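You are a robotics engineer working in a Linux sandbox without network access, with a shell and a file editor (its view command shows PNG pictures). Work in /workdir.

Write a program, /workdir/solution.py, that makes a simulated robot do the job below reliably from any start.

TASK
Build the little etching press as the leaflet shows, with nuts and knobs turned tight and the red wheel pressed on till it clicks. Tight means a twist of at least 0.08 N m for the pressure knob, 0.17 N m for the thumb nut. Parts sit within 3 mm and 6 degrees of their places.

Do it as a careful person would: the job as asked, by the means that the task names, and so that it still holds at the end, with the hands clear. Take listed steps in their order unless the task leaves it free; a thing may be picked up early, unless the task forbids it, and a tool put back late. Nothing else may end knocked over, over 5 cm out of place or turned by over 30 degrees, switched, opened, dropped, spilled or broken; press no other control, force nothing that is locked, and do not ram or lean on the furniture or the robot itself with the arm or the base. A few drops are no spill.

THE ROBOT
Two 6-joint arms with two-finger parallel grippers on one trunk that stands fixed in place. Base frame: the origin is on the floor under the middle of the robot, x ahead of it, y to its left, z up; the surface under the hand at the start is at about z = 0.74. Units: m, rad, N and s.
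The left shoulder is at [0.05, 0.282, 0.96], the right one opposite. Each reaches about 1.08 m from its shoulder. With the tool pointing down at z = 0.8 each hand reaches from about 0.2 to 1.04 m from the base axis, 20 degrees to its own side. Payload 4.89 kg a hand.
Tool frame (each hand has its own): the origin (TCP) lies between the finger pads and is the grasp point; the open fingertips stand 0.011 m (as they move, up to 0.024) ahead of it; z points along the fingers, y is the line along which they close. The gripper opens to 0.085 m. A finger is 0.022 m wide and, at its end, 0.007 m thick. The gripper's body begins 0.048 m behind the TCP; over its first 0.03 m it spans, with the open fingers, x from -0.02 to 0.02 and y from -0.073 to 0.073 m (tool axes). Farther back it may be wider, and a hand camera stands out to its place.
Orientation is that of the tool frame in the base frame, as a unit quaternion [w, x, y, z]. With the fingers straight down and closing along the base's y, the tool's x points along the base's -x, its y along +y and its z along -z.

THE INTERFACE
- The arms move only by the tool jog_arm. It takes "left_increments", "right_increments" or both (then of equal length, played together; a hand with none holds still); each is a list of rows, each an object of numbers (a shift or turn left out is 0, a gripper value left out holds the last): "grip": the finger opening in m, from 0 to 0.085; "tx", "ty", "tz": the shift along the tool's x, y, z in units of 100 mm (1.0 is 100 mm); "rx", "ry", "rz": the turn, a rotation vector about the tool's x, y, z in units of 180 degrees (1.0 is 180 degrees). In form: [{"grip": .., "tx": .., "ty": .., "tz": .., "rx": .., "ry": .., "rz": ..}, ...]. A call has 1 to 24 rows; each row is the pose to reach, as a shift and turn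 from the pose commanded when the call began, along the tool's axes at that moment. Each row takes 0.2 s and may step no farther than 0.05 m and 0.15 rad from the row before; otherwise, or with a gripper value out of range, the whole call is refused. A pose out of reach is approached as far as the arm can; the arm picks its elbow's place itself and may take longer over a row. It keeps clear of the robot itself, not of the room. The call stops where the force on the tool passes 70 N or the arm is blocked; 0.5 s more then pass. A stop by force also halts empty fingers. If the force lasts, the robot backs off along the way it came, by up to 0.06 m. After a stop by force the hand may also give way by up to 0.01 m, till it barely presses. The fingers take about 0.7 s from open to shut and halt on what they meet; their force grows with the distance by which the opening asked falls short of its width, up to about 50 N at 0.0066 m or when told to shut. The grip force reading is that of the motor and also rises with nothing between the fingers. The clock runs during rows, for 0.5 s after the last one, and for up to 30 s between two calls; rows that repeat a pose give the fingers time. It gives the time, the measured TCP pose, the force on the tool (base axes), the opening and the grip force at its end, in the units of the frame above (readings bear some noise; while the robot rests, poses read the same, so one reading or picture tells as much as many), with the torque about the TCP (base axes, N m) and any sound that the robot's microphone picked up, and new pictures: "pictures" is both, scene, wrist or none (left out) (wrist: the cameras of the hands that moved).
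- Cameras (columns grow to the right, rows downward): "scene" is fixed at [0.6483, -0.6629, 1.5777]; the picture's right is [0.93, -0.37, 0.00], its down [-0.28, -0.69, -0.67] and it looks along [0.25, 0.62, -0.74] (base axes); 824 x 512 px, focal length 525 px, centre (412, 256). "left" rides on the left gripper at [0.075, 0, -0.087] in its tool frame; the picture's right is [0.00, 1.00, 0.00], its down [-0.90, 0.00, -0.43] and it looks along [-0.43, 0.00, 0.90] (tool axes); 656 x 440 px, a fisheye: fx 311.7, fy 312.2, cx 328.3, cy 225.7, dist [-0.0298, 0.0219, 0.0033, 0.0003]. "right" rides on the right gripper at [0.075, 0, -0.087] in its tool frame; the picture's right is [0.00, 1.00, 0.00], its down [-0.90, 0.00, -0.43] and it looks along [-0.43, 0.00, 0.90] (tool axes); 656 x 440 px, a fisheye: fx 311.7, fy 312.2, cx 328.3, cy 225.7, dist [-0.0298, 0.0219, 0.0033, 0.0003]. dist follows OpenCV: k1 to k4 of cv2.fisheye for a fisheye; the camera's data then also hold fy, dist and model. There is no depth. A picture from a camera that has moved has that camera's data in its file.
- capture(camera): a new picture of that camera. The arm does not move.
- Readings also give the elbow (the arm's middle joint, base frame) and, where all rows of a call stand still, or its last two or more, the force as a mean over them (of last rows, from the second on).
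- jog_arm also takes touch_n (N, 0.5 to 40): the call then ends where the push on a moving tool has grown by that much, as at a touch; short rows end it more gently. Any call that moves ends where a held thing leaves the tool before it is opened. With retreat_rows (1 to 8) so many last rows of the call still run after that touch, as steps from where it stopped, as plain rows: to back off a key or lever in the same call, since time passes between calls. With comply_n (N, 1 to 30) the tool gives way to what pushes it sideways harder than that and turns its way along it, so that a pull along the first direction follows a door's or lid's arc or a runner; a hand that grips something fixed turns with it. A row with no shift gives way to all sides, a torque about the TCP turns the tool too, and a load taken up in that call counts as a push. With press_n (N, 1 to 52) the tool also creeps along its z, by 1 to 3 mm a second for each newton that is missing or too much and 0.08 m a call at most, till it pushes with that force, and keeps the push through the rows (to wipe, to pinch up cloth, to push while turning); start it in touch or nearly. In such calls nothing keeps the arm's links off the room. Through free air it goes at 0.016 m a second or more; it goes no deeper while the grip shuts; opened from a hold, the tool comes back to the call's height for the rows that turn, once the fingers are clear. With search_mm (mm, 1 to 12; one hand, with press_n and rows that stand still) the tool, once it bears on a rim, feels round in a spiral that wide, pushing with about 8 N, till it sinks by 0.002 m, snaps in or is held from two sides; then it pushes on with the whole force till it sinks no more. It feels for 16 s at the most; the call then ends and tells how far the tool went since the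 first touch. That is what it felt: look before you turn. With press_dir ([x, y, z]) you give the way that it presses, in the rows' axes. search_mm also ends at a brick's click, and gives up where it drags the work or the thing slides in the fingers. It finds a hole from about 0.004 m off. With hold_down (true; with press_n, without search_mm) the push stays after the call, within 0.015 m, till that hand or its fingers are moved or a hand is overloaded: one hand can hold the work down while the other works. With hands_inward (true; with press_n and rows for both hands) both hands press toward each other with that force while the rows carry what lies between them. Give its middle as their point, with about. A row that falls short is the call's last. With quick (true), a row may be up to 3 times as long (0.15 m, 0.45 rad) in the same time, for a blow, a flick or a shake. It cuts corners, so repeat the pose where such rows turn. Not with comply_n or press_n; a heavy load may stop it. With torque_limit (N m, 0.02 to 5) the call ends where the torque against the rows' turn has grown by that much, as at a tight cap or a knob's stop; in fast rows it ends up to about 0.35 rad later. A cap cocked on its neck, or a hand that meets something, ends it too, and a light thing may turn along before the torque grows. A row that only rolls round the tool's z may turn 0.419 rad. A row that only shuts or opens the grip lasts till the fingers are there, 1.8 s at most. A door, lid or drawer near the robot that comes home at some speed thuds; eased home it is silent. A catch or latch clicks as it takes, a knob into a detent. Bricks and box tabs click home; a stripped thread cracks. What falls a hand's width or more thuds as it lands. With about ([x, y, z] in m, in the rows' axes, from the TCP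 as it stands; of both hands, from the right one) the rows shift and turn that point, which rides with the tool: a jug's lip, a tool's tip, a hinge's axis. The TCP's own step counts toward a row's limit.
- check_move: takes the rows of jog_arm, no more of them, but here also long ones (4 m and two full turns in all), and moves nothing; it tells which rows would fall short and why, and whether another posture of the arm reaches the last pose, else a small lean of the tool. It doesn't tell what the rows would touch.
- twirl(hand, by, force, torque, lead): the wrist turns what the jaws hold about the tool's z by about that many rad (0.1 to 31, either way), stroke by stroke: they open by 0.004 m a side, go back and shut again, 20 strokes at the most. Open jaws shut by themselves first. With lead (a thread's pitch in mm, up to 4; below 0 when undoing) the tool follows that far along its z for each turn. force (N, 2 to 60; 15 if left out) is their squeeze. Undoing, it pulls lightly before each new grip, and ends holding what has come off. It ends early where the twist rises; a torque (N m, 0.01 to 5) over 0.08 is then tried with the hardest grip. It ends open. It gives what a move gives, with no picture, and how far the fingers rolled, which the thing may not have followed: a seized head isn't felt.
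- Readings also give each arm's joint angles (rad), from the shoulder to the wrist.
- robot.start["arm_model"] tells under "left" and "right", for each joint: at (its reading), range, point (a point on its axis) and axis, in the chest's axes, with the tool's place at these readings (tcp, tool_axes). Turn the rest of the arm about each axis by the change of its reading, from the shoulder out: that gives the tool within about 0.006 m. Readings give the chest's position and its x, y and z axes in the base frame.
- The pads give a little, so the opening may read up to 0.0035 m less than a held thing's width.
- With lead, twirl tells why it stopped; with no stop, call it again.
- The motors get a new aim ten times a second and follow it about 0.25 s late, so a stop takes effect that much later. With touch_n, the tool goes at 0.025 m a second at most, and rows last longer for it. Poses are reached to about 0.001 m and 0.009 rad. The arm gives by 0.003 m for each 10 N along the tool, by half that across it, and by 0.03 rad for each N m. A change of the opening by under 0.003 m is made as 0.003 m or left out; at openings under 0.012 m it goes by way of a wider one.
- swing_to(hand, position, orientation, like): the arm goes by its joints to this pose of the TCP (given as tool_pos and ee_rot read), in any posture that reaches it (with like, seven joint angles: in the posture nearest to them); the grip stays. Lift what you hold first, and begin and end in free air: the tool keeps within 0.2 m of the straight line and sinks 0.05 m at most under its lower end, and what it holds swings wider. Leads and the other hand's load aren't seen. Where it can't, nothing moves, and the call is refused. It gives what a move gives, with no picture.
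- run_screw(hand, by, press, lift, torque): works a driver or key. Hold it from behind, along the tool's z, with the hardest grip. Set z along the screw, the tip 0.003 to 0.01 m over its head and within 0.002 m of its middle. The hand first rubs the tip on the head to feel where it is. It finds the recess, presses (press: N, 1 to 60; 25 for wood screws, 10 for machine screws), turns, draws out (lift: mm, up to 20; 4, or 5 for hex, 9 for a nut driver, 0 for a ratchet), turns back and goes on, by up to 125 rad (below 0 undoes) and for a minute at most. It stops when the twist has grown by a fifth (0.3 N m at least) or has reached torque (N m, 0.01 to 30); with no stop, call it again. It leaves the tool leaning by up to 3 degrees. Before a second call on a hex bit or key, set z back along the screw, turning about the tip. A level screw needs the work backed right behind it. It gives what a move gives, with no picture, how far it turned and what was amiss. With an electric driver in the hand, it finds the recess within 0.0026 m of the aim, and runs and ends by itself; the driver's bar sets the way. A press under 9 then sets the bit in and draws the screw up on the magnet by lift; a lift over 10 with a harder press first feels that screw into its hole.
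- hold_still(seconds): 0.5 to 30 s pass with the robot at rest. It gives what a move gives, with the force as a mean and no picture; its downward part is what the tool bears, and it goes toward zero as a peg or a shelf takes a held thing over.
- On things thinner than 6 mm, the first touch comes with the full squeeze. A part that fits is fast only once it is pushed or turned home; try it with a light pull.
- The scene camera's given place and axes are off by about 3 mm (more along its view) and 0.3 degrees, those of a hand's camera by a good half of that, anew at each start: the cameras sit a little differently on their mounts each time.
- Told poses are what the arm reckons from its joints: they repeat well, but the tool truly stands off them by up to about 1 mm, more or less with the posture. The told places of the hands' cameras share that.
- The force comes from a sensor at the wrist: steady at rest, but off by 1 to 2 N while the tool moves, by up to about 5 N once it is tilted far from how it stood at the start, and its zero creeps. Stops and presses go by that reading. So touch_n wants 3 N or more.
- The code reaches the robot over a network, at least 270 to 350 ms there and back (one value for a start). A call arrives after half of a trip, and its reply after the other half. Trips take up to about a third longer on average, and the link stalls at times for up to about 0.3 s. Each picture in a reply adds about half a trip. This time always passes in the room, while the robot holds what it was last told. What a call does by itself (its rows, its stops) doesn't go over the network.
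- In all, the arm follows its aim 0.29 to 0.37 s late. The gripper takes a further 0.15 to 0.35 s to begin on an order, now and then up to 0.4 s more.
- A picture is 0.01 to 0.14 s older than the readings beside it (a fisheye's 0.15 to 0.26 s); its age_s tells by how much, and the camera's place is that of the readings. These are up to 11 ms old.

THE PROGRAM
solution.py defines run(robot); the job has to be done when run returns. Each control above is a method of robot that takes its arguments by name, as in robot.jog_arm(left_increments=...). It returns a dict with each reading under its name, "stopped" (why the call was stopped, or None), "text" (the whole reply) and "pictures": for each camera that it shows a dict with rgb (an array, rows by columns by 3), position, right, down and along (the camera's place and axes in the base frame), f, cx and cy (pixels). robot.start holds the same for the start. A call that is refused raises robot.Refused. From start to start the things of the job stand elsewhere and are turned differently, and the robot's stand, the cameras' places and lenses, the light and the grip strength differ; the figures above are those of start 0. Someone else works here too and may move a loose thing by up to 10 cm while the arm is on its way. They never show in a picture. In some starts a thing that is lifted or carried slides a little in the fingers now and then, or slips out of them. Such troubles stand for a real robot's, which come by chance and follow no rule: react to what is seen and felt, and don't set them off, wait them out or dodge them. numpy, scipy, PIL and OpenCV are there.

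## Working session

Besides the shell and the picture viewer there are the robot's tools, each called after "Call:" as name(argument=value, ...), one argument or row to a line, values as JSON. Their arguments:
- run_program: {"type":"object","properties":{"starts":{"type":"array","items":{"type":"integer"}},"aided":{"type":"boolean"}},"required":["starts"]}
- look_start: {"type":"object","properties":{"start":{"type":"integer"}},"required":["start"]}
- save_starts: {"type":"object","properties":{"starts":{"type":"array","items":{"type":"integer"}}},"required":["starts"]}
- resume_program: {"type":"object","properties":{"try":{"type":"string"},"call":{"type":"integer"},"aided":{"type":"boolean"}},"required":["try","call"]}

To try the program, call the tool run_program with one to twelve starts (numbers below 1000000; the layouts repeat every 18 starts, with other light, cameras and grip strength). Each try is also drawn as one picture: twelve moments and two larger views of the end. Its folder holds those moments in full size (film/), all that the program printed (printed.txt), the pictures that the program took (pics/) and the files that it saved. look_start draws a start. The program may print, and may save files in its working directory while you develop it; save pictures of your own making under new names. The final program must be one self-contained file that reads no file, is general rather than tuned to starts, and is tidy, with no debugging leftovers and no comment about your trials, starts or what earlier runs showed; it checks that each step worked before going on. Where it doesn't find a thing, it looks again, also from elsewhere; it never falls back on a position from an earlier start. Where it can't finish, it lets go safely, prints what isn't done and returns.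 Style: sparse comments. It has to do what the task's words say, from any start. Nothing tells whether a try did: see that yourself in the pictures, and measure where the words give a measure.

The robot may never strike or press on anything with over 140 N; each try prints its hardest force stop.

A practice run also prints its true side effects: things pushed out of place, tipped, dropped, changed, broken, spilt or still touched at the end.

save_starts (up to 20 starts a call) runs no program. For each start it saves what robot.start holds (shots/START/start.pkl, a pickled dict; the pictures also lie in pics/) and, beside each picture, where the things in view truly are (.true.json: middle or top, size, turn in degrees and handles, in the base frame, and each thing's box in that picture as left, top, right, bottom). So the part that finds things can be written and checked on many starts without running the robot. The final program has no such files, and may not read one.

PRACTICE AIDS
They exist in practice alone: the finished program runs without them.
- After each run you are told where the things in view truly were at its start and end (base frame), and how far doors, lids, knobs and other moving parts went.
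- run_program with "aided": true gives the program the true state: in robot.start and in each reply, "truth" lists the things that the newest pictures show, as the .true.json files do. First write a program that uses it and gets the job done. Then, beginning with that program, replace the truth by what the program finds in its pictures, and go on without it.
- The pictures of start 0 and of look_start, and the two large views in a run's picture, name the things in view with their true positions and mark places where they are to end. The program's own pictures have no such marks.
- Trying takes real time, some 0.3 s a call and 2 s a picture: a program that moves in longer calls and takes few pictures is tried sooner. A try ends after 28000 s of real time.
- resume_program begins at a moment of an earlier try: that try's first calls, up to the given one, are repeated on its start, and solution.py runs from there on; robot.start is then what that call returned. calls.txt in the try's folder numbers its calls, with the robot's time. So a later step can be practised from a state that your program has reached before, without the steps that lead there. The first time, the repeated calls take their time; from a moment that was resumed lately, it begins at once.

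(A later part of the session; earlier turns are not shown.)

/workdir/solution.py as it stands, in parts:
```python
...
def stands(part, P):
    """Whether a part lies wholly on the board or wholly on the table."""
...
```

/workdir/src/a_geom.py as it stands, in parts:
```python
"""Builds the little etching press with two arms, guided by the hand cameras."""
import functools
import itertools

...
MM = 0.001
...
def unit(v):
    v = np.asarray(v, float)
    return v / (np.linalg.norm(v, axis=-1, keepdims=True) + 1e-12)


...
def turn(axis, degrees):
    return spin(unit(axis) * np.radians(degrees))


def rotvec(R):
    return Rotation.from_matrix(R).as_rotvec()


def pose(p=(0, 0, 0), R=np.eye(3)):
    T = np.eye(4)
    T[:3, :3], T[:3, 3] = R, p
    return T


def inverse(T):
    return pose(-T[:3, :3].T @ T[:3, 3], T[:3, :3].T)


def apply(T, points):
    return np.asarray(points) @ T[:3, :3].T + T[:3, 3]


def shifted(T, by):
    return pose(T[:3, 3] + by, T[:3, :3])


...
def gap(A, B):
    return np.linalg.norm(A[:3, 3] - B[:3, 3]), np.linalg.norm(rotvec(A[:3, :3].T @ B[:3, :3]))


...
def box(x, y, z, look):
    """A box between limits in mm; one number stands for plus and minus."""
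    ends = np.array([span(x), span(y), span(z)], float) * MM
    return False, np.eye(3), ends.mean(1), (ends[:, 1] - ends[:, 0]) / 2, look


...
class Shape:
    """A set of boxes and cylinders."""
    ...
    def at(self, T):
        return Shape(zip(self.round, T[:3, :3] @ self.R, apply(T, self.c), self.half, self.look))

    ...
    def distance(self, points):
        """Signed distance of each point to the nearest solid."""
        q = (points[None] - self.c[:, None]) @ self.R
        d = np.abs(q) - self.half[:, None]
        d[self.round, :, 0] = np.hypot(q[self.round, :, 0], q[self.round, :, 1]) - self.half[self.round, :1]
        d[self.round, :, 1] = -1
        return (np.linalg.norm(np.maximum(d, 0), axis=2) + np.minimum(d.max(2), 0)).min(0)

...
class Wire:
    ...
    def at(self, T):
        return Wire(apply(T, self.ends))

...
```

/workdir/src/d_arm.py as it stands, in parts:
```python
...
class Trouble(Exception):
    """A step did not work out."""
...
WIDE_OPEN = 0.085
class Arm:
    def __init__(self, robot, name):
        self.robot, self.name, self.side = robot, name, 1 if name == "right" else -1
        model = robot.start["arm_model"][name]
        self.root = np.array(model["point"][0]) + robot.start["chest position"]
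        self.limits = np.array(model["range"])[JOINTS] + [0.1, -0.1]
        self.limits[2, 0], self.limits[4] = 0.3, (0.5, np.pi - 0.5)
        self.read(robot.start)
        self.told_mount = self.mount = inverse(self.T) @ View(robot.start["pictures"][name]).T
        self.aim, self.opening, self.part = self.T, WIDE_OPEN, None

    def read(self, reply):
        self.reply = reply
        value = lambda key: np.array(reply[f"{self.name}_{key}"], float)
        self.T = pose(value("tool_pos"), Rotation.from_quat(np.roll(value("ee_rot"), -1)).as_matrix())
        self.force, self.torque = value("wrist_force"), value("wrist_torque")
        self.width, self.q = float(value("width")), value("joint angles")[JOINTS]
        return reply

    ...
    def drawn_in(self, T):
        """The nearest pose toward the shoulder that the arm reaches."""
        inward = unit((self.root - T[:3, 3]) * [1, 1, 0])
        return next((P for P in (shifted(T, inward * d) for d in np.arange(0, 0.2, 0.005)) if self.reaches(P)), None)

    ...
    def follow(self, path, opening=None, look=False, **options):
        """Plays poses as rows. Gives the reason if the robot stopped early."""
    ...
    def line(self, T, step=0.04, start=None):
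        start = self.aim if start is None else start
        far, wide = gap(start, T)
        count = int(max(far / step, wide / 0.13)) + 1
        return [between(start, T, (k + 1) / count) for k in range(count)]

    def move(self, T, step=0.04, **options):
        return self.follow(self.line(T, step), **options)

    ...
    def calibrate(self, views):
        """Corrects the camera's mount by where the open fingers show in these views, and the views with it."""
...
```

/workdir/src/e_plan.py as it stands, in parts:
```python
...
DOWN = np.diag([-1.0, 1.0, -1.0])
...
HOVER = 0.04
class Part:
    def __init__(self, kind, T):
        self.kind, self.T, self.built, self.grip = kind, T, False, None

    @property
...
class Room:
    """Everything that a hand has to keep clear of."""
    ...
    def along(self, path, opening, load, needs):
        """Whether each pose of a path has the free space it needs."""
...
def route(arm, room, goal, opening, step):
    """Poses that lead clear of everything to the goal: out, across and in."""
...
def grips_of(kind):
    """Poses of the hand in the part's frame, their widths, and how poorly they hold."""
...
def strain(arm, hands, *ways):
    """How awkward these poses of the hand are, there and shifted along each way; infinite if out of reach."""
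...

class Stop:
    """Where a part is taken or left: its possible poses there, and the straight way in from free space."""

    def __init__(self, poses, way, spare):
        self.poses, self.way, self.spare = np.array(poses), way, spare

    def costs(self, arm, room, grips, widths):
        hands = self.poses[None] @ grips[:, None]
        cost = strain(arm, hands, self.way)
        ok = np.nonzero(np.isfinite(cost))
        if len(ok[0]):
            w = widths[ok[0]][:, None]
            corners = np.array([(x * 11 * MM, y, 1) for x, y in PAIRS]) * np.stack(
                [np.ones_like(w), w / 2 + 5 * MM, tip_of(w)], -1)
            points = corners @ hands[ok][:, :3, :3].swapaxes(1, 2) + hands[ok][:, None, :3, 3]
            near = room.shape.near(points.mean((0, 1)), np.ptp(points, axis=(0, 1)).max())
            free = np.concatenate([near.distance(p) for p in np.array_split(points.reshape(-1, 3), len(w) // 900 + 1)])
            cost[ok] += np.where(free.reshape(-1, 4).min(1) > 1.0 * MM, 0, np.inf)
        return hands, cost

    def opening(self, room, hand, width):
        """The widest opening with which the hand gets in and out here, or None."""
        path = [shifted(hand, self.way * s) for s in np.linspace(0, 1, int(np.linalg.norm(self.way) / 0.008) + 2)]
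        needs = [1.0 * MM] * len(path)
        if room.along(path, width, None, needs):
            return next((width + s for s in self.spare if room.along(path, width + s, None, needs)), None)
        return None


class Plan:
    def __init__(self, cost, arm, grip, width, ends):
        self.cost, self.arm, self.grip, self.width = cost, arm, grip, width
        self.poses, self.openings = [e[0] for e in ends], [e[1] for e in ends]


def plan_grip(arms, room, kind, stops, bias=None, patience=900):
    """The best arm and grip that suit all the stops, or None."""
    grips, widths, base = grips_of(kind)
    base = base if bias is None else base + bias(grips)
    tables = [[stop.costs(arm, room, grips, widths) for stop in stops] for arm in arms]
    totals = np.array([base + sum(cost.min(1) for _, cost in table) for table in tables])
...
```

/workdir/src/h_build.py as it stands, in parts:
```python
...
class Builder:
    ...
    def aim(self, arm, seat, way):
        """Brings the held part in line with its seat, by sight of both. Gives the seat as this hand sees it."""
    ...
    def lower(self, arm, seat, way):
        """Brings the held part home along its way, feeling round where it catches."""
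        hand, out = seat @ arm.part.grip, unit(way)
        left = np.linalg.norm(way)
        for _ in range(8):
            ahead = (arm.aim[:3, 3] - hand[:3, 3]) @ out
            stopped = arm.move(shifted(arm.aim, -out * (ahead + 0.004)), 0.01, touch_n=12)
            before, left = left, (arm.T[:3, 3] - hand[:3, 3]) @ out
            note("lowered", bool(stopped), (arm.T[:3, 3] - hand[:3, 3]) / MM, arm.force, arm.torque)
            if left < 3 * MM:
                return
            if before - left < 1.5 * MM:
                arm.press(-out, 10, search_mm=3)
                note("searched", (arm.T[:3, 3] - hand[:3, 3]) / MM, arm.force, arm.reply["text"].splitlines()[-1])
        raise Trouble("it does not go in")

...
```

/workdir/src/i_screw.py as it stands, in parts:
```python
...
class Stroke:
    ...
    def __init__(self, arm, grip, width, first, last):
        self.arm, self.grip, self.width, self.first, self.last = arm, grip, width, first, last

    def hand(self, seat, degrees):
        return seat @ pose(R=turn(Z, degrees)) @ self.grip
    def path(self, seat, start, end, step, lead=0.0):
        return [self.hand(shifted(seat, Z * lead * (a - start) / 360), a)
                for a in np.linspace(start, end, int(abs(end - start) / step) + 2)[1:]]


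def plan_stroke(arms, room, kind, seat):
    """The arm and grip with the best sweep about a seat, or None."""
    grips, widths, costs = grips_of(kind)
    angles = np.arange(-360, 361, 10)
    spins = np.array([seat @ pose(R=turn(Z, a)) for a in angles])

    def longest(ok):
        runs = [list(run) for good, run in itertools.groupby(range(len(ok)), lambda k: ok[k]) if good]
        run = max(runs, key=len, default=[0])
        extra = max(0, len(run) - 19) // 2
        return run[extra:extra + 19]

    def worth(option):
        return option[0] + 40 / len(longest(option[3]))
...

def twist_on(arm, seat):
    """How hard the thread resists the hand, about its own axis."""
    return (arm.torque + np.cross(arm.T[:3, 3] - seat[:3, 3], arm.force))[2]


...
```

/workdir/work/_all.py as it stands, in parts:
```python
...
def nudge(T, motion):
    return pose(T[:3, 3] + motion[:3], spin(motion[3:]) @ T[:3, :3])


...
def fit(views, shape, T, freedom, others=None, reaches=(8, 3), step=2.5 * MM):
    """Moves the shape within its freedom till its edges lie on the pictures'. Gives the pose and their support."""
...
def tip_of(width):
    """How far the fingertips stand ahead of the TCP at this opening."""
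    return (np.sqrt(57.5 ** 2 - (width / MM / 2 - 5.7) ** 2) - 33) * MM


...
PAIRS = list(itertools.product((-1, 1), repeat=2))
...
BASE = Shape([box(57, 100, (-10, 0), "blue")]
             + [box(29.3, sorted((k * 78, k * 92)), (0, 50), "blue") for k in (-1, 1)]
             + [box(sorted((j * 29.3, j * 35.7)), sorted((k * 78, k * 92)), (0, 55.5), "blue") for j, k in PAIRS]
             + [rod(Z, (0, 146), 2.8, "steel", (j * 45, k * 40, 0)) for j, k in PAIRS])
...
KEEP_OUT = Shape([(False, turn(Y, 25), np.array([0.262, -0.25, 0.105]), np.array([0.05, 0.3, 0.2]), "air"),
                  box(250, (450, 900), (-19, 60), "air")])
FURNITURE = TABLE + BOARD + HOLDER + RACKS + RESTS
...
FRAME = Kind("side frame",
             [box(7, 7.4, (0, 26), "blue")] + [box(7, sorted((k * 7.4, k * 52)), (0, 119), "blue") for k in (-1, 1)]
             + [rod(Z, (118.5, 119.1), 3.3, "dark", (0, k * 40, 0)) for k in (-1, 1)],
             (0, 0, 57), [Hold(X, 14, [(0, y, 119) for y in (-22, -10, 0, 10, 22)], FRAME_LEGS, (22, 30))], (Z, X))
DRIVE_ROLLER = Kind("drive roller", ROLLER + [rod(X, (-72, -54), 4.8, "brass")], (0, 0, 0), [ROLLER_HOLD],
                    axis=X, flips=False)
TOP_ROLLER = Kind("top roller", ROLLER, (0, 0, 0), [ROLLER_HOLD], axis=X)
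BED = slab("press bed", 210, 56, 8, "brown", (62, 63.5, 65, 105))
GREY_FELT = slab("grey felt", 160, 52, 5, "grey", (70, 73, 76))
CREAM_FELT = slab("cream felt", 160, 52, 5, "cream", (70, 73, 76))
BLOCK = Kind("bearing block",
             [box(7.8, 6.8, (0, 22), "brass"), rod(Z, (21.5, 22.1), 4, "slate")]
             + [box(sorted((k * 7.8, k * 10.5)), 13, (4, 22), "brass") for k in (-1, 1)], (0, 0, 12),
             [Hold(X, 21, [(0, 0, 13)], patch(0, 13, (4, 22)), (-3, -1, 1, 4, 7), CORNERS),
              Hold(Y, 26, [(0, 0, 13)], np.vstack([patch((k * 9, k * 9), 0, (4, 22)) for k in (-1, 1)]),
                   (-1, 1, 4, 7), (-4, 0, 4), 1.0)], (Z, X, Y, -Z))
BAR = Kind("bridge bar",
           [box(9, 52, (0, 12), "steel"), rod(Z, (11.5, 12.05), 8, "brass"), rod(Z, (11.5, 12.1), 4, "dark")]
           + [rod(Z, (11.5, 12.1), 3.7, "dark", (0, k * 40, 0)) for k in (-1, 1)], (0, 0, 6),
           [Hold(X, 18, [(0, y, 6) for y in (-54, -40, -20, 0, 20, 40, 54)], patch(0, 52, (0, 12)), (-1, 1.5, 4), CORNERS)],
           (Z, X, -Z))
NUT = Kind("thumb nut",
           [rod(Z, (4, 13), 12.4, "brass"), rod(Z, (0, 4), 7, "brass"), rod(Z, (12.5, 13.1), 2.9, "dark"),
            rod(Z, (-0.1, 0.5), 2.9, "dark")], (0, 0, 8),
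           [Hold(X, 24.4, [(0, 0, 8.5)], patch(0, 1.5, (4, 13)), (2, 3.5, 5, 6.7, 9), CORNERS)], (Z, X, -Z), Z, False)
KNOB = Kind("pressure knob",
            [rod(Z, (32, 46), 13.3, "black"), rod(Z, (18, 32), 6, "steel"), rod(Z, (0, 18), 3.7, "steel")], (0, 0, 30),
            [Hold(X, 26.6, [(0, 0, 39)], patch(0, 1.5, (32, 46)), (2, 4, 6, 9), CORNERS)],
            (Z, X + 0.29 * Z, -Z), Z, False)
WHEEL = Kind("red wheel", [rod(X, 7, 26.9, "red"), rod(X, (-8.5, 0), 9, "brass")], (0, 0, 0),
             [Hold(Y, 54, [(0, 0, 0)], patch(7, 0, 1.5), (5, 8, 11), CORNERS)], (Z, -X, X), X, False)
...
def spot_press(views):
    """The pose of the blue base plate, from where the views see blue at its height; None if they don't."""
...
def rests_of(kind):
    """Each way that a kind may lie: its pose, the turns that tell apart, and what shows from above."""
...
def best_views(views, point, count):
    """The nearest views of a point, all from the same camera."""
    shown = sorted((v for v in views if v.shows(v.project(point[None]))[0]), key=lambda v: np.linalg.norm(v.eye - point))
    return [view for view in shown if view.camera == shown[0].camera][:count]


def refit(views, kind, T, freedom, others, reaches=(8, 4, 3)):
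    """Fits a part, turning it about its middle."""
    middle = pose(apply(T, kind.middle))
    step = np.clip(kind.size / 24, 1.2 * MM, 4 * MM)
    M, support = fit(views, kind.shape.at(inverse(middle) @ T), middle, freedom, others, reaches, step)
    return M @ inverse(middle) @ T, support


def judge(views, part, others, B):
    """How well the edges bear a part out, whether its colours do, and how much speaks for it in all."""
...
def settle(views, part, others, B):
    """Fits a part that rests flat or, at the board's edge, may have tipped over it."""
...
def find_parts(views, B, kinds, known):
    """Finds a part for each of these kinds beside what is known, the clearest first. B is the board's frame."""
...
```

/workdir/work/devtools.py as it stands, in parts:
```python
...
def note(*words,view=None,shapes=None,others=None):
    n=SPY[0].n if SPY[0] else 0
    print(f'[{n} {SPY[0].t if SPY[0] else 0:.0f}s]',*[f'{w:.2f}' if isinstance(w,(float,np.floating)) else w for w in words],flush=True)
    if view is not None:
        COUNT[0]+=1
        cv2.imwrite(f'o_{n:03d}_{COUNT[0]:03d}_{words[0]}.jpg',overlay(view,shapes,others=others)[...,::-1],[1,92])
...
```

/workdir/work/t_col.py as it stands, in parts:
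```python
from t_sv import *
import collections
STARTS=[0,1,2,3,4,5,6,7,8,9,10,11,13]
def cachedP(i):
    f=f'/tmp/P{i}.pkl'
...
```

```bash
cd /workdir; cp -r src /tmp/src_old
python3 - <<'EOF'
import re
def sub(f,a,b,n=1):
    s=open(f).read(); assert s.count(a)>=1,(f,a); open(f,'w').write(s.replace(a,b) if n==0 else s.replace(a,b,n))
# arm: sounds
sub('src/d_arm.py','''        self.read(robot.start)
        self.told_mount''','''        self.heard = ""
        self.read(robot.start)
        self.told_mount''')
sub('src/d_arm.py','''        self.reply = reply
''','''        self.reply, self.heard = reply, self.heard + str(reply.get("heard", ""))
''')
# planner
sub('src/e_plan.py','''        self.kind, self.T, self.built, self.grip = kind, T, False, None
''','''        self.kind, self.T, self.built, self.doubted = kind, T, False, False
        self.grip = self.width = self.origin = None
''')
s=open('src/e_plan.py').read()
s=s[:s.index('class Stop:')]+'''class Stop:
    """Where a part is taken or left: its possible poses there, and the straight way in from free space."""

    def __init__(self, poses, way, spare, margin=1.0 * MM):
        self.poses, self.way, self.spare, self.margin = np.array(poses), way, spare, margin

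    def costs(self, arm, room, grips, widths):
        hands = self.poses[None] @ grips[:, None]
        cost = strain(arm, hands, self.way)
        ok = np.nonzero(np.isfinite(cost))
        if len(ok[0]):
            w = widths[ok[0]][:, None]
            corners = np.array([(x * 11 * MM, y, 1) for x, y in PAIRS]) * np.stack(
                [np.ones_like(w), w / 2 + 5 * MM, tip_of(w)], -1)
            points = corners @ hands[ok][:, :3, :3].swapaxes(1, 2) + hands[ok][:, None, :3, 3]
            near = room.shape.near(points.mean((0, 1)), np.ptp(points, axis=(0, 1)).max())
            free = np.concatenate([near.distance(p) for p in np.array_split(points.reshape(-1, 3), len(w) // 900 + 1)])
            free = free.reshape(-1, 4).min(1)
            cost[ok] += np.where(free > self.margin, np.maximum(0, 1.5 - free / 0.002), np.inf)
        return hands, cost

    def opening(self, room, hand, width):
        """The widest opening with which the hand gets in and out here, or None."""
        path = [shifted(hand, self.way * s) for s in np.linspace(0, 1, int(np.linalg.norm(self.way) / 0.008) + 2)]
        needs = [self.margin] * len(path)
        if room.along(path, width, None, needs):
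            return next((width + s for s in self.spare if room.along(path, width + s, None, needs)), None)
        return None


Visit = collections.namedtuple("Visit", "T way opening")
Plan = collections.namedtuple("Plan", "cost arm grip width visits")


def plan_grip(arms, room, choices, stops):
    """The best arm and grip that suit all the stops, or None."""
    grips, widths, base = choices
    tables = [[stop.costs(arm, room, grips, widths) for stop in stops] for arm in arms]
    totals = np.array([base + sum(cost.min(1) for _, cost in table) for table in tables])
    checked = {}
    for _ in range(900):
        a, g = np.unravel_index(totals.argmin(), totals.shape)
        if not np.isfinite(totals[a, g]):
            break
        visits = []
        for s, (stop, (hands, cost)) in enumerate(zip(stops, tables[a])):
            k = cost[g].argmin()
            key = (s, np.round(hands[g, k], 5).tobytes())
            if key not in checked:
                checked[key] = stop.opening(room, hands[g, k], widths[g])
            if checked[key] is None:
                cost[g, k] = np.inf
                totals[a, g] = base[g] + sum(c[g].min() for _, c in tables[a])
                break
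            visits.append(Visit(stop.poses[k], stop.way, checked[key]))
        else:
            return Plan(totals[a, g], arms[a], grips[g], widths[g], visits)
    return None
'''
open('src/e_plan.py','w').write(s)
sub('src/a_geom.py','import functools\n','import collections\nimport functools\n')
EOF
cat > src/g_bench.py <<'EOF'


# ---------------------------------------------------------------- the bench

class Bench:
    """The arms, the board (B), the press (P) and the parts, as far as they are known."""

    def __init__(self, robot):
        self.B, self.P, self.parts, self.surveys = None, None, [], 0
        self.arms = [Arm(robot, name) for name in ("left", "right")]

    def loose(self, kind=None):
        return [part for part in self.parts if not part.built and kind in (None, part.kind)]

    def press(self, *without):
        return sum((part.shape for part in self.parts if part.built and part not in without), BASE.at(self.P))

    def things(self, *without):
        return sum((p.shape for p in self.loose() if p not in without), FURNITURE.at(self.B) + self.press(*without))

    def room(self, *without):
        if self.B is None:
            return Room(Shape([box((560, 1500), 900, (700, 915), "rack")]))
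        return Room(self.things(*without) + KEEP_OUT.at(self.B))

    def travel(self, arm, goal, opening=None, look=False):
        """Takes the hand to a pose through free air."""
        if goal is None:
            raise Trouble("a place is out of reach")
        opening = arm.opening if opening is None else opening
        width = opening if arm.part is None else arm.width
        path = route(arm, self.room(arm.part), goal, width, 0.04 if arm.part is None else 0.03)
        stopped = arm.follow(path + [goal] * (2 if look else 0), None if arm.part else opening, look)
        if stopped:
            raise Trouble(f"the {arm.name} arm was {stopped}")
        return arm.view() if look else None

    def park(self, arm):
        rest = pose((0.42, -0.56 * arm.side, 1.02), DOWN)
        if gap(arm.T, rest)[0] > 0.02:
            self.travel(arm, rest)

    def go(self, arm, goal, opening=None, look=False):
        self.park(self.arms[self.arms[0] is arm])
        return self.travel(arm, goal, opening, look)

    def survey(self):
        """Pictures of the whole work area from above; each survey takes them from other places."""
        views, R = [], turn(Z, (0, 30, -30)[self.surveys % 3]) @ DOWN
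        for arm, ys in zip(self.arms, ((0.40, 0.24, 0.08), (-0.40, -0.24, -0.08))):
            spots = [(x, y + stagger - 0.04 * (self.surveys % 2))
                     for x, stagger, order in ((0.63, -0.03, 1), (0.73, 0.03, -1), (0.82, 0, 1)) for y in ys[::order]]
            shots = [self.go(arm, arm.drawn_in(pose((x, y, 0.965), R)), WIDE_OPEN, True) for x, y in spots]
            views += shots if self.surveys else arm.calibrate(shots)
        self.surveys += 1
        return views

    def take_stock(self, kinds):
        """Surveys the bench till a loose part of each of these kinds is known, three times at the most."""
        for _ in range(3):
            views = self.survey()
            if self.B is None:
                self.B = self.P = spot_press(views)
                if self.B is None:
                    continue
            self.parts = [part for part in self.parts if part.built or self.still_there(views, part)]
            missing = collections.Counter(kinds) - collections.Counter(part.kind for part in self.loose())
            if missing:
                known = sum((part.shape for part in self.loose()), self.press())
                self.parts += find_parts(views, self.B, list(missing.elements()), known)
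            note("stock", len(self.loose()), len(kinds), [k.name for k in missing] if len(missing) < 6 else "", survey=views)
            if len(self.loose()) >= len(kinds):
                return

    def still_there(self, views, part):
        views, others = best_views(views, part.middle, 6), self.things(part).near(part.middle, 0.2)
        if len(views) < 2:
            return False
        settle(views, part, others, self.B)
        edges, coloured, _ = judge(views, part, others, self.B)
        return coloured and edges > 0.4

    def sight(self, views, part):
        """The pose of the press as these views show it around a part. Follows the press if it has slid."""
        centre = pose(part.middle)
        shape = self.press(part).at(inverse(centre))
        slight = np.vstack([twist((X, Y, Z), (Z,), 0.7, 0.15), twist((), (X, Y), 0, 0.1)])
        T, support = fit(views, shape, centre, slight, part.shape, (5, 3))
        if support < 0.35:
            starts = [shifted(centre, np.array([x, y, 0]) * MM) for x in (-6, 0, 6, 12) for y in (-6, 0, 6)]
            found = [fit(views, shape, S, twist((X, Y), (Z,), 3, 1.5), part.shape, (8, 5, 3), 4 * MM) for S in starts]
            S, better = max(found, key=lambda f: f[1])
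            note("press lost", support, better, (S[:3, 3] - centre[:3, 3]) / MM)
            if better > support + 0.12:
                self.follow_press(S @ inverse(centre))
                return self.P
        note("press", support, (T[:3, 3] - centre[:3, 3]) / MM, np.degrees(rotvec(T[:3, :3])))
        return T @ inverse(centre) @ self.P

    def follow_press(self, motion):
        self.P = motion @ self.P
        for part in self.parts:
            if part.built:
                part.T = motion @ part.T

    def free_spots(self, part):
        """Places on the board with the most room for a part, in the board's frame, the best first."""
        spots = np.array([(x, y, -12) for x in range(-190, 0, 10) for y in range(-380, 380, 10)]) * MM
        others = Shape(s for s in self.things(part).solids if s[4] not in ("table", "wood"))
        room = others.distance(apply(self.B, spots + Z * 0.004)) - part.kind.size / 2
        rim = np.minimum(spots[:, 0] + 0.205, 0.4 - np.abs(spots[:, 1])) - part.kind.size / 2
        beside_press = np.maximum(-spots[:, 0] - 0.06, np.abs(spots[:, 1]) - 0.11) - part.kind.size / 2
        worth = np.minimum(np.minimum(room, beside_press * 0.7), 0.06) + np.minimum(rim, 0.03) - 0.02 * np.abs(spots[:, 1])
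        worth[(room < 0.012) | (rim < 0.008)] = -np.inf
        while np.isfinite(worth.max()):
            best = spots[worth.argmax()]
            worth[np.linalg.norm(spots - best, axis=1) < 0.06] = -np.inf
            yield best
EOF
cat > src/h_hand.py <<'EOF'


# ---------------------------------------------------------------- taking and leaving parts

def close_on(arm, part, grip, width):
    """Goes straight to a part that lies ahead of the open hand, and shuts the fingers on it."""
    hand = part.T @ grip
    ahead = unit(arm.aim[:3, 3] - hand[:3, 3])
    path = arm.line(shifted(hand, ahead * min(0.02, gap(arm.aim, hand)[0]))) + [hand]
    for _ in range(2):
        if not arm.follow(path, touch_n=8) or gap(arm.T, hand)[0] < 2.5 * MM:
            break
        path = arm.line(hand)
    else:
        raise Trouble("the fingers met something on their way to it")
    arm.grip(0)
    note("closed", arm.width / MM, width / MM, (arm.T[:3, 3] - hand[:3, 3]) / MM, arm.force)
    if not -3.5 * MM < arm.width - width < 2.5 * MM:
        raise Trouble("the fingers did not take it as they should")
    missed = (inverse(hand) @ arm.T)[:3, 3] * [1, 0, 1]
    arm.part, part.grip, part.width = part, grip @ pose(missed), width


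def pick(bench, part, plan):
    arm, visit = plan.arm, plan.visits[0]
    view = bench.go(arm, shifted(visit.T @ plan.grip, visit.way), visit.opening, look=True)
    T, support = refit([view], part.kind, visit.T, twist((X, Y), (Z,), 2, 2), bench.things(part))
    note("hover", part.kind.name, support, (T[:3, 3] - visit.T[:3, 3]) / MM, np.degrees(gap(T, visit.T)[1]), view=view, shapes=[part.kind.shape.at(T)], others=bench.things(part))
    if support > 0.24 and gap(T, visit.T)[0] < 5 * MM:
        part.T = T
    elif part.doubted:
        part.T = visit.T
    else:
        part.doubted = True
        raise Trouble("it is not where it was")
    part.origin = visit._replace(T=part.T)
    arm.move(shifted(part.T @ plan.grip, visit.way))
    close_on(arm, part, plan.grip, plan.width)
    lift(arm, visit.way)


def lift(arm, way):
    """Draws the held part out in a straight line."""
    stopped = arm.move(shifted(arm.aim, way), 0.015)
    if stopped:
        raise Trouble(f"the {arm.name} arm was {stopped}")


def holds(arm):
    return arm.part is not None and arm.width > arm.part.width - 5 * MM


def measure_grip(bench, arm, view):
    """Measures how the part sits in the fingers."""
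    part, (x, y, z) = arm.part, view.tool[:3, :3].T
    if not holds(arm):
        raise Trouble("it slipped out of the fingers")
    centre, others = pose(view.tool[:3, 3] + z * 0.01), bench.things(part)
    guess = inverse(centre) @ view.tool @ inverse(part.grip)
    shape, freedom = part.kind.shape.at(guess), np.vstack([twist((x, z), (y,), 1.5, 2), twist((y,), (x, z), 0.4, 0.3)])
    slides = [np.zeros(6)] + [np.r_[(a * x + b * z) * 0.004, c * y * 0.12]
                              for a, b, c in itertools.product((-1, 0, 1), (0, 1, 2), (-1, 0, 1)) if (a + b + c) % 2]
    found = [fit([view], shape, nudge(centre, s), freedom, others, (8, 4, 3), 1.5 * MM) for s in slides]
    T, support = max(found, key=lambda f: f[1] + 0.06 * (f is found[0]))
    before = centre @ guess
    part.T = (T if support > 0.2 else centre) @ guess
    part.grip = inverse(part.T) @ view.tool
    note("held", support, found[0][1], (T[:3, 3] - centre[:3, 3]) @ view.tool[:3, :3] / MM, np.degrees(rotvec(T[:3, :3])) @ view.tool[:3, :3], view=view, shapes=[part.shape])


def bring(bench, arm, visit):
    """Takes the held part to just outside its way in. Gives the view from there."""
    part, planned = arm.part, arm.part.grip
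    outside = shifted(visit.T @ planned, visit.way + unit(visit.way) * 0.012)
    view = bench.go(arm, arm.drawn_in(outside), look=True)
    measure_grip(bench, arm, view)
    far, wide = gap(planned, part.grip)
    if far > 2.5 * MM or wide > 0.05:
        stop = Stop([visit.T], visit.way, (visit.opening - part.width,), -0.5 * MM)
        if not plan_grip([arm], bench.room(part), (part.grip[None], np.array([part.width]), 0), [stop]):
            raise Trouble("it has slid too far in the fingers")
    return view


def lower(arm, seat, way):
    """Brings the held part home along its way, feeling round where it catches. Tells whether it got there."""
    hand, out = seat @ arm.part.grip, unit(way)
    arm.move(shifted(hand, way))
    left, searches = np.linalg.norm(way), [3, 4]
    for _ in range(9):
        ahead = (arm.aim[:3, 3] - hand[:3, 3]) @ out
        stopped = arm.move(shifted(arm.aim, -out * (ahead + 0.004)), 0.01, touch_n=12 if arm.part.kind.size > 0.05 else 8)
        before, left = left, (arm.T[:3, 3] - hand[:3, 3]) @ out
        note("lowered", stopped and stopped[30:70], (arm.T[:3, 3] - hand[:3, 3]) / MM, arm.force, arm.torque)
        if not holds(arm):
            raise Trouble("it slipped out of the fingers")
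        if left < 3 * MM:
            return True
        if before - left < 1.5 * MM:
            if not searches:
                break
            arm.press(-out, 10, search_mm=searches.pop(0))
            note("searched", (arm.T[:3, 3] - hand[:3, 3]) / MM, arm.force, arm.reply["stopped"])
    lift(arm, way - out * left)
    return False


def release(arm, visit):
    part, arm.part = arm.part, None
    part.T, part.doubted = arm.T @ inverse(part.grip), False
    arm.grip(visit.opening)
    arm.move(shifted(arm.aim, visit.way), 0.02)


def set_down(bench, arm, visit):
    """Leaves the held part on the bench."""
    part = arm.part
    for _ in range(3):
        view = bench.go(arm, arm.drawn_in(shifted(visit.T @ part.grip, visit.way + Z * 0.012)), look=True)
        measure_grip(bench, arm, view)
        if lower(arm, visit.T, visit.way):
            release(arm, visit)
            part.T = shifted(part.T, Z * (visit.T[2, 3] - part.T[2, 3]))
            return
    raise Trouble("it cannot be set down")
EOF
git mv 2>/dev/null; mv src/h_build.py /tmp/h_build_old.py
python3 - <<'EOF'
s=open('/workdir/src/i_screw.py').read()
s=s[:s.index('def twist_on')]
s=s.replace('''        self.arm, self.grip, self.width, self.first, self.last = arm, grip, width, first, last
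''','''        self.arm, self.grip, self.width, self.first, self.last = arm, grip, width, first, last
        self.loose, self.upright = width + 0.009, grip[2, 2] < -0.995
''').replace('''                for a in np.linspace(start, end, int(abs(end - start) / step) + 2)[1:]]
''','''                for a in np.linspace(start, end, int(abs(end - start) / step) + 2)[1:]]

    def angle(self, seat):
        """Where in its sweep the hand stands."""
        middle = (self.first + self.last) / 2
        return middle + np.degrees(rotvec(self.arm.T[:3, :3] @ self.hand(seat, middle)[:3, :3].T))[2]

    def go_back(self, seat):
        """Opens the fingers and turns back to the start of the sweep."""
        back = self.path(seat, self.angle(seat), self.first, 20 if self.upright else 9)
        self.arm.follow([self.arm.aim] + back + back[-1:] * 2, self.loose, quick=True)

    def twist(self, seat):
        """How hard the thread resists the hand, about its own axis."""
        return (self.arm.torque + np.cross(self.arm.T[:3, 3] - seat[:3, 3], self.arm.force))[2]
''')
s+='''def tighten(stroke, seat, torque):
    """Turns on in small steps with the hardest grip. Tells whether the twist came up to this torque."""
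    stroke.go_back(seat)
    zero = stroke.twist(seat)
    stroke.arm.grip(0)
    for degrees in np.arange(stroke.first - 3, stroke.last, -3.5)[:18]:
        stroke.arm.move(stroke.hand(seat, degrees))
        note("tighten", stroke.first - degrees, stroke.twist(seat) - zero, stroke.arm.force, stroke.arm.heard)
        if stroke.twist(seat) - zero > torque:
            return True
    return False


def screw_down(bench, part, step):
    """Turns a nut or knob that stands on its thread till it is tight. Gives the arm that did it."""
    stroke = plan_stroke(bench.arms, bench.room(part), part.kind, bench.P @ step.home)
    if stroke is None:
        raise Trouble("no hand can turn it")
    arm, height = stroke.arm, (inverse(bench.P) @ part.T)[2, 3] - step.home[2, 3]
    standing = shifted(step.home, Z * height)
    note("stroke plan", arm.name, angle(stroke.grip[:3, 2], -Z), stroke.grip[:3, 3] / MM, stroke.first, stroke.last)
    view = bench.go(arm, arm.drawn_in(shifted(stroke.hand(bench.P @ standing, stroke.first), Z * 0.03)), stroke.loose, True)
    guess = bench.sight([view], part) @ standing
    seat, support = refit([view], part.kind, guess, twist((X, Y), (), 0.7), bench.things(part), (5, 3))
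    note("standing", support, (seat[:3, 3] - guess[:3, 3]) / MM, view=view, shapes=[part.kind.shape.at(seat)], others=bench.things(part))
    seat = pose((seat if support > 0.3 else guess)[:3, 3], bench.P[:3, :3])
    arm.move(shifted(stroke.hand(seat, stroke.first), Z * 0.02))
    arm.move(stroke.hand(seat, stroke.first), 0.015, touch_n=8)
    turns, tight = height / step.pitch, False
    while turns > -3 and not tight:
        stroke.go_back(seat)
        arm.grip(stroke.width - 0.0055)
        zero, f0 = stroke.twist(seat), arm.force
        lead = step.pitch * (turns > 0)
        stopped = arm.follow(stroke.path(seat, stroke.first, stroke.last, 8 if stroke.upright else 6, lead), torque_limit=0.1)
        done = max(stroke.first - stroke.angle(seat), 20) / 360
        turns, seat = turns - done, shifted(seat, -Z * lead * done)
        note("stroke", turns, arm.width / MM, f0, arm.force, stroke.twist(seat) - zero, stopped and stopped[30:70])
        tight = bool(stopped) and tighten(stroke, seat, step.torque)
    arm.grip(stroke.loose)
    arm.move(shifted(arm.aim, Z * 0.025), 0.02)
    if not tight:
        raise Trouble("it does not come tight")
    return arm
'''
open('/workdir/src/i_screw.py','w').write(s)
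EOF
cat > src/j_build.py <<'EOF'


# ---------------------------------------------------------------- building

class Step:
    """A part's place in the press and the straight way to it, in mm.

    A nut, knob or wheel first comes to rest short of its place; threads have a pitch and a torque to reach."""

    def __init__(self, kind, place, way, short=0.0, pitch=0.0, torque=0.0):
        self.kind, self.home, self.way = kind, pose(np.array(place) * MM), way * MM
        self.seat, self.pitch, self.torque = shifted(self.home, unit(way) * short * MM), pitch * MM, torque

    def stop(self, P):
        return Stop(P @ self.seat @ self.kind.alike, P[:3, :3] @ self.way, (0.007, 0.004))


STEPS = ([Step(FRAME, (x, 0, 0), Z * 153) for x in (45, -45)]
         + [Step(DRIVE_ROLLER, (0, 0, 34), Z * 99), Step(BED, (0, 0, 50), Z * 75),
            Step(GREY_FELT, (0, 0, 58), Z * 67), Step(CREAM_FELT, (0, 0, 63), Z * 62),
            Step(TOP_ROLLER, (0, 0, 84), Z * 49)]
         + [Step(BLOCK, (x, 0, 90.3), Z * 35) for x in (45, -45)]
         + [Step(BAR, (x, 0, 119), Z * 33) for x in (45, -45)]
         + [Step(NUT, (j * 45, k * 40, 131), Z * 16, 5.8, 1.0, 0.27) for j, k in PAIRS[::-1]]
         + [Step(KNOB, (x, 0, 114), Z * 17, 7.2, 1.25, 0.17) for x in (45, -45)]
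         + [Step(WHEEL, (-61, 0, 34), -X * 25, 2.7)])


def pickup(part):
    return Stop(part.T @ part.kind.alike, Z * HOVER, (0.016, 0.008))


class Builder:
    def __init__(self, bench):
        self.bench, self.todo, self.failures = bench, list(STEPS), 0

    def choices(self, kind):
        """The grips of a kind; after a failure their order is shaken up."""
        grips, widths, costs = grips_of(kind)
        return grips, widths, costs + np.random.default_rng(self.failures).random(len(costs)) * self.failures

    def room_at(self, step, part):
        """The room as it will be when a step is due."""
        earlier = (s.kind.shape.at(self.bench.P @ s.home) for s in self.todo[:self.todo.index(step)])
        return Room(sum(earlier, self.bench.things(part) + KEEP_OUT.at(self.bench.B)))

    def plan(self, room, part, *stops):
        return plan_grip(self.bench.arms, room, self.choices(part.kind), [pickup(part), *stops])

    def plan_aside(self, part):
        """A move to a free spot from where the part can go to its seat, or else one that at least turns it over."""
        bench, kind = self.bench, part.kind
        step = next(step for step in self.todo if step.kind is kind)
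        room, later = bench.room(part), self.room_at(step, part)
        rests = [rest[0] for rest in rests_of(kind)][kind is KNOB:]
        other_rests = [rest for rest in rests if angle(rest[2, :3], part.T[2, :3]) > 45]
        spots, spins = list(itertools.islice(bench.free_spots(part), 4)), kind.alike[::len(kind.alike) // 12 or 1]
        for (rest, final), spot in itertools.product([(rests[0], True)] + [(r, False) for r in other_rests], spots):
            poses = [bench.B @ pose(spot, turn(Z, yaw)) @ rest @ S for yaw in range(0, 360, 30) for S in spins]
            for _ in range(3):
                plan = self.plan(room, part, Stop(poses, Z * HOVER, (0.012, 0.006)))
                if plan is None:
                    break
                there = plan.visits[1].T
                if not final or plan_grip(bench.arms, later, self.choices(kind), [pickup(Part(kind, there)), step.stop(bench.P)]):
                    return plan
                poses = [T for T in poses if gap(T, there)[1] > 0.6]
        return None

    def move_aside(self, part):
        plan = self.plan_aside(part)
        if plan:
            note("aside", part.kind.name, plan.cost, plan.arm.name, [angle((v.T @ plan.grip)[:3, 2], -Z) for v in plan.visits], apply(inverse(self.bench.B), plan.visits[1].T[:3, 3]) / MM, angle(plan.visits[1].T[:3, 2], Z))
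            pick(self.bench, part, plan)
            set_down(self.bench, plan.arm, plan.visits[1])
        return plan is not None

    def make_room(self):
        """Moves away the parts that the growing press would hem in."""
        for step in {step.kind: step for step in self.todo[2:]}.values():
            for part in self.bench.loose(step.kind):
                if BASE.at(self.bench.P).distance(part.middle[None])[0] < 0.06 and not part.kind.racked:
                    if not self.plan(self.room_at(step, part), part):
                        self.move_aside(part)

    def choose(self, step):
        """The handiest part for a step and the plan for it. Rearranges the parts where there is none."""
        bench = self.bench
        for _ in range(4):
            parts = bench.loose(step.kind)
            if not parts:
                raise Trouble("it is not to be seen")
            options = [(part, self.plan(bench.room(part), part, step.stop(bench.P))) for part in parts]
            part, plan = min(options, key=lambda option: option[1].cost if option[1] else np.inf)
            if plan:
                note("plan", part.kind.name, plan.cost, plan.arm.name, [round(angle((v.T @ plan.grip)[:3, 2], -Z)) for v in plan.visits], plan.grip[:3, 3] / MM, [round(v.opening / MM) for v in plan.visits])
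                return part, plan
            neighbours = [p for p in bench.loose() if p not in parts and not p.kind.racked
                          and p.shape.distance(apply(part.T, part.kind.skin)).min() < 0.05]
            if not any(self.move_aside(p) for p in parts + neighbours):
                break
        raise Trouble("no hand can get at it")

    def inspect(self, arm, part, place):
        """The part's pose and that of its place as the hand's camera sees both; None if the part isn't there."""
        bench, views = self.bench, [arm.view()]
        freedom = twist((X, Y), (Z,), 2, 1.5) if part.kind.racked else twist((unit(self.todo[0].way),), (), 2)
        for side in (1, -1, 0):
            part.T = bench.P @ place
            seat = bench.sight(views, part) @ place
            T, support = refit(views, part.kind, seat, freedom, bench.things(part), (6, 4, 3))
            note("inspect", support, (T[:3, 3] - seat[:3, 3]) / MM, np.degrees(gap(T, seat)[1]), view=views[-1], shapes=[part.kind.shape.at(T)], others=bench.things(part))
            if support > 0.24:
                return T, seat
            if side:
                above = pose(seat[:3, 3] * [1, 1, 0] + [-0.03, side * 0.04, 0.97], DOWN)
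                views = views[side > 0:] + [bench.go(arm, arm.drawn_in(above), WIDE_OPEN, True)]
        return None

    def insert(self, part, step, plan):
        """Puts the held part in its seat, and moves it again where it is seen to sit off."""
        bench, arm, visit = self.bench, plan.arm, plan.visits[1]
        place = inverse(bench.P) @ visit.T
        arm.heard = ""
        for _ in range(4):
            view = bring(bench, arm, visit._replace(T=bench.P @ place))
            if lower(arm, bench.sight([view], part) @ place, visit.way):
                break
        else:
            raise Trouble("it does not go in")
        if step.kind is WHEEL:
            self.press_on(arm, unit(visit.way))
            place = step.home @ inverse(step.seat) @ place
        for limit in (1.2, 1.6, 2.0, 2.6) if part.kind.racked else (2.8, 2.8):
            grip, width = part.grip, part.width
            release(arm, visit)
            seen = self.inspect(arm, part, place)
            if seen is None:
                raise Trouble("it is not to be seen in its seat")
            far, wide = gap(*seen)
            if far < limit * MM and wide < 0.04 or step.kind is WHEEL:
                part.built = True
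                return
            part.T = seen[0]
            bench.go(arm, shifted(part.T @ grip, visit.way), visit.opening)
            close_on(arm, part, grip, width)
            lift(arm, unit(visit.way) * 0.008)
            if not lower(arm, seen[1], unit(visit.way) * 0.008):
                break
        raise Trouble("it does not sit right")

    def press_on(self, arm, out):
        """Pushes the wheel on, harder and harder, till it clicks."""
        start = arm.T[:3, 3]
        for force in (14, 20, 26, 31, 36, 41, 46, 52):
            if arm.heard:
                return
            arm.press(-out, force, 4)
            note("pushed", force, (arm.T[:3, 3] - start) / MM, arm.force, arm.heard)
        if not arm.heard:
            raise Trouble("it does not click")

    def install(self, step):
        bench = self.bench
        part = next((p for p in bench.parts if p.built and p.kind is step.kind
                     and gap(p.T, bench.P @ step.seat)[0] < 0.02), None)
        if part is None:
            part, plan = self.choose(step)
            pick(bench, part, plan)
            self.insert(part, step, plan)
        if step.pitch:
            arm = screw_down(bench, part, step)
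            seen = self.inspect(arm, part, step.home)
            if seen is None or gap(*seen)[0] > 3 * MM:
                raise Trouble("it is not screwed down")

    def free_hands(self):
        """Puts back what a hand still holds, and takes the hands out of the way."""
        bench = self.bench
        for arm in bench.arms:
            if holds(arm):
                set_down(bench, arm, arm.part.origin)
            elif arm.part:
                bench.parts.remove(arm.part)
                arm.part = None
            elif arm.opening == 0:
                arm.grip(arm.width + 0.008)

    def build(self):
        bench, lost = self.bench, True
        while self.todo:
            step = self.todo[0]
            try:
                if lost:
                    self.free_hands()
                    bench.take_stock([s.kind for s in STEPS[len(bench.parts) - len(bench.loose()):]])
                    if bench.B is None:
                        raise Trouble("the base is not to be seen")
                    lost = False
                    self.make_room()
                note("step", len(STEPS) - len(self.todo), builder=self)
                self.install(step)
                self.todo, self.failures = self.todo[1:], 0
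            except Trouble as trouble:
                print(f"{step.kind.name}: {trouble}")
                note("trouble", builder=self)
                self.failures, lost = self.failures + 1, True
                if self.failures > 3:
                    return


def run(robot):
    builder = Builder(Bench(robot))
    builder.build()
    builder.free_hands()
    for arm in builder.bench.arms:
        builder.bench.park(arm)
    print("Not done: " + ", ".join(step.kind.name for step in builder.todo) if builder.todo else "The press is built.")
EOF
cat /tmp/a /tmp/b
```

```text
21 [-0.25 -0.24  0.1 ] 18 48s 
22 [-0.95  0.53 -0.95] 18 56s 
23 [-2.2   0.02 -0.18] 18 51s bridge bar r0.45 e0.54 d[-1.7  0.4  0.1] u18/11
      [(149, 'bridge ba', 0), (128, 'bridge ba', 180), (36, 'bridge ba', 90)]
25 [-0.45  0.07 -0.56] 18 44s pressure knob r0.35 e0.35 d? u74/74
26 [-0.11 -0.37 -0.02] 18 46s 
27 [-1.03 -0.23 -0.85] 18 46s 
0 [-0.58  0.13 -0.35] 18 39s 
      [(62, 'thumb nut', 23), (50, 'thumb nut', 157)]
1 [-0.87  0.35 -0.41] 18 49s 
2 [-0.75  0.1   0.28] 18 42s pressure knob r0.3 e0.34 d? u69/74
28 [-0.05  0.16 -0.42] 18 56s 
      [(97, 'bearing b', 0), (78, 'bearing b', 179), (36, 'bearing b', 106)]
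30 [-0.53  0.46 -0.62] 18 48s 
31 [ 0.11 -0.47  0.12] 18 59s bearing block r0.45 e0.46 d[-0.6 -1.6 -1. ] u18/22
32 [-0.01  0.21 -0.42] 18 51s 
      [(122, 'bearing b', 0), (99, 'bearing b', 179), (98, 'bearing b', 179)]
34 [ 0.14 -0.5  -0.76] 18 43s 
35 [-0.19  0.28 -0.1 ] 18 51s pressure knob r0.35 e0.35 d? u95/74; top roller r0.27 e0.28 d[-1.  -0.4 -0.1] u0/0
11 [-0.38 -0.02 -0.24] 18 49s 
9 [-0.91 -0.03  0.97] 18 40s 
```

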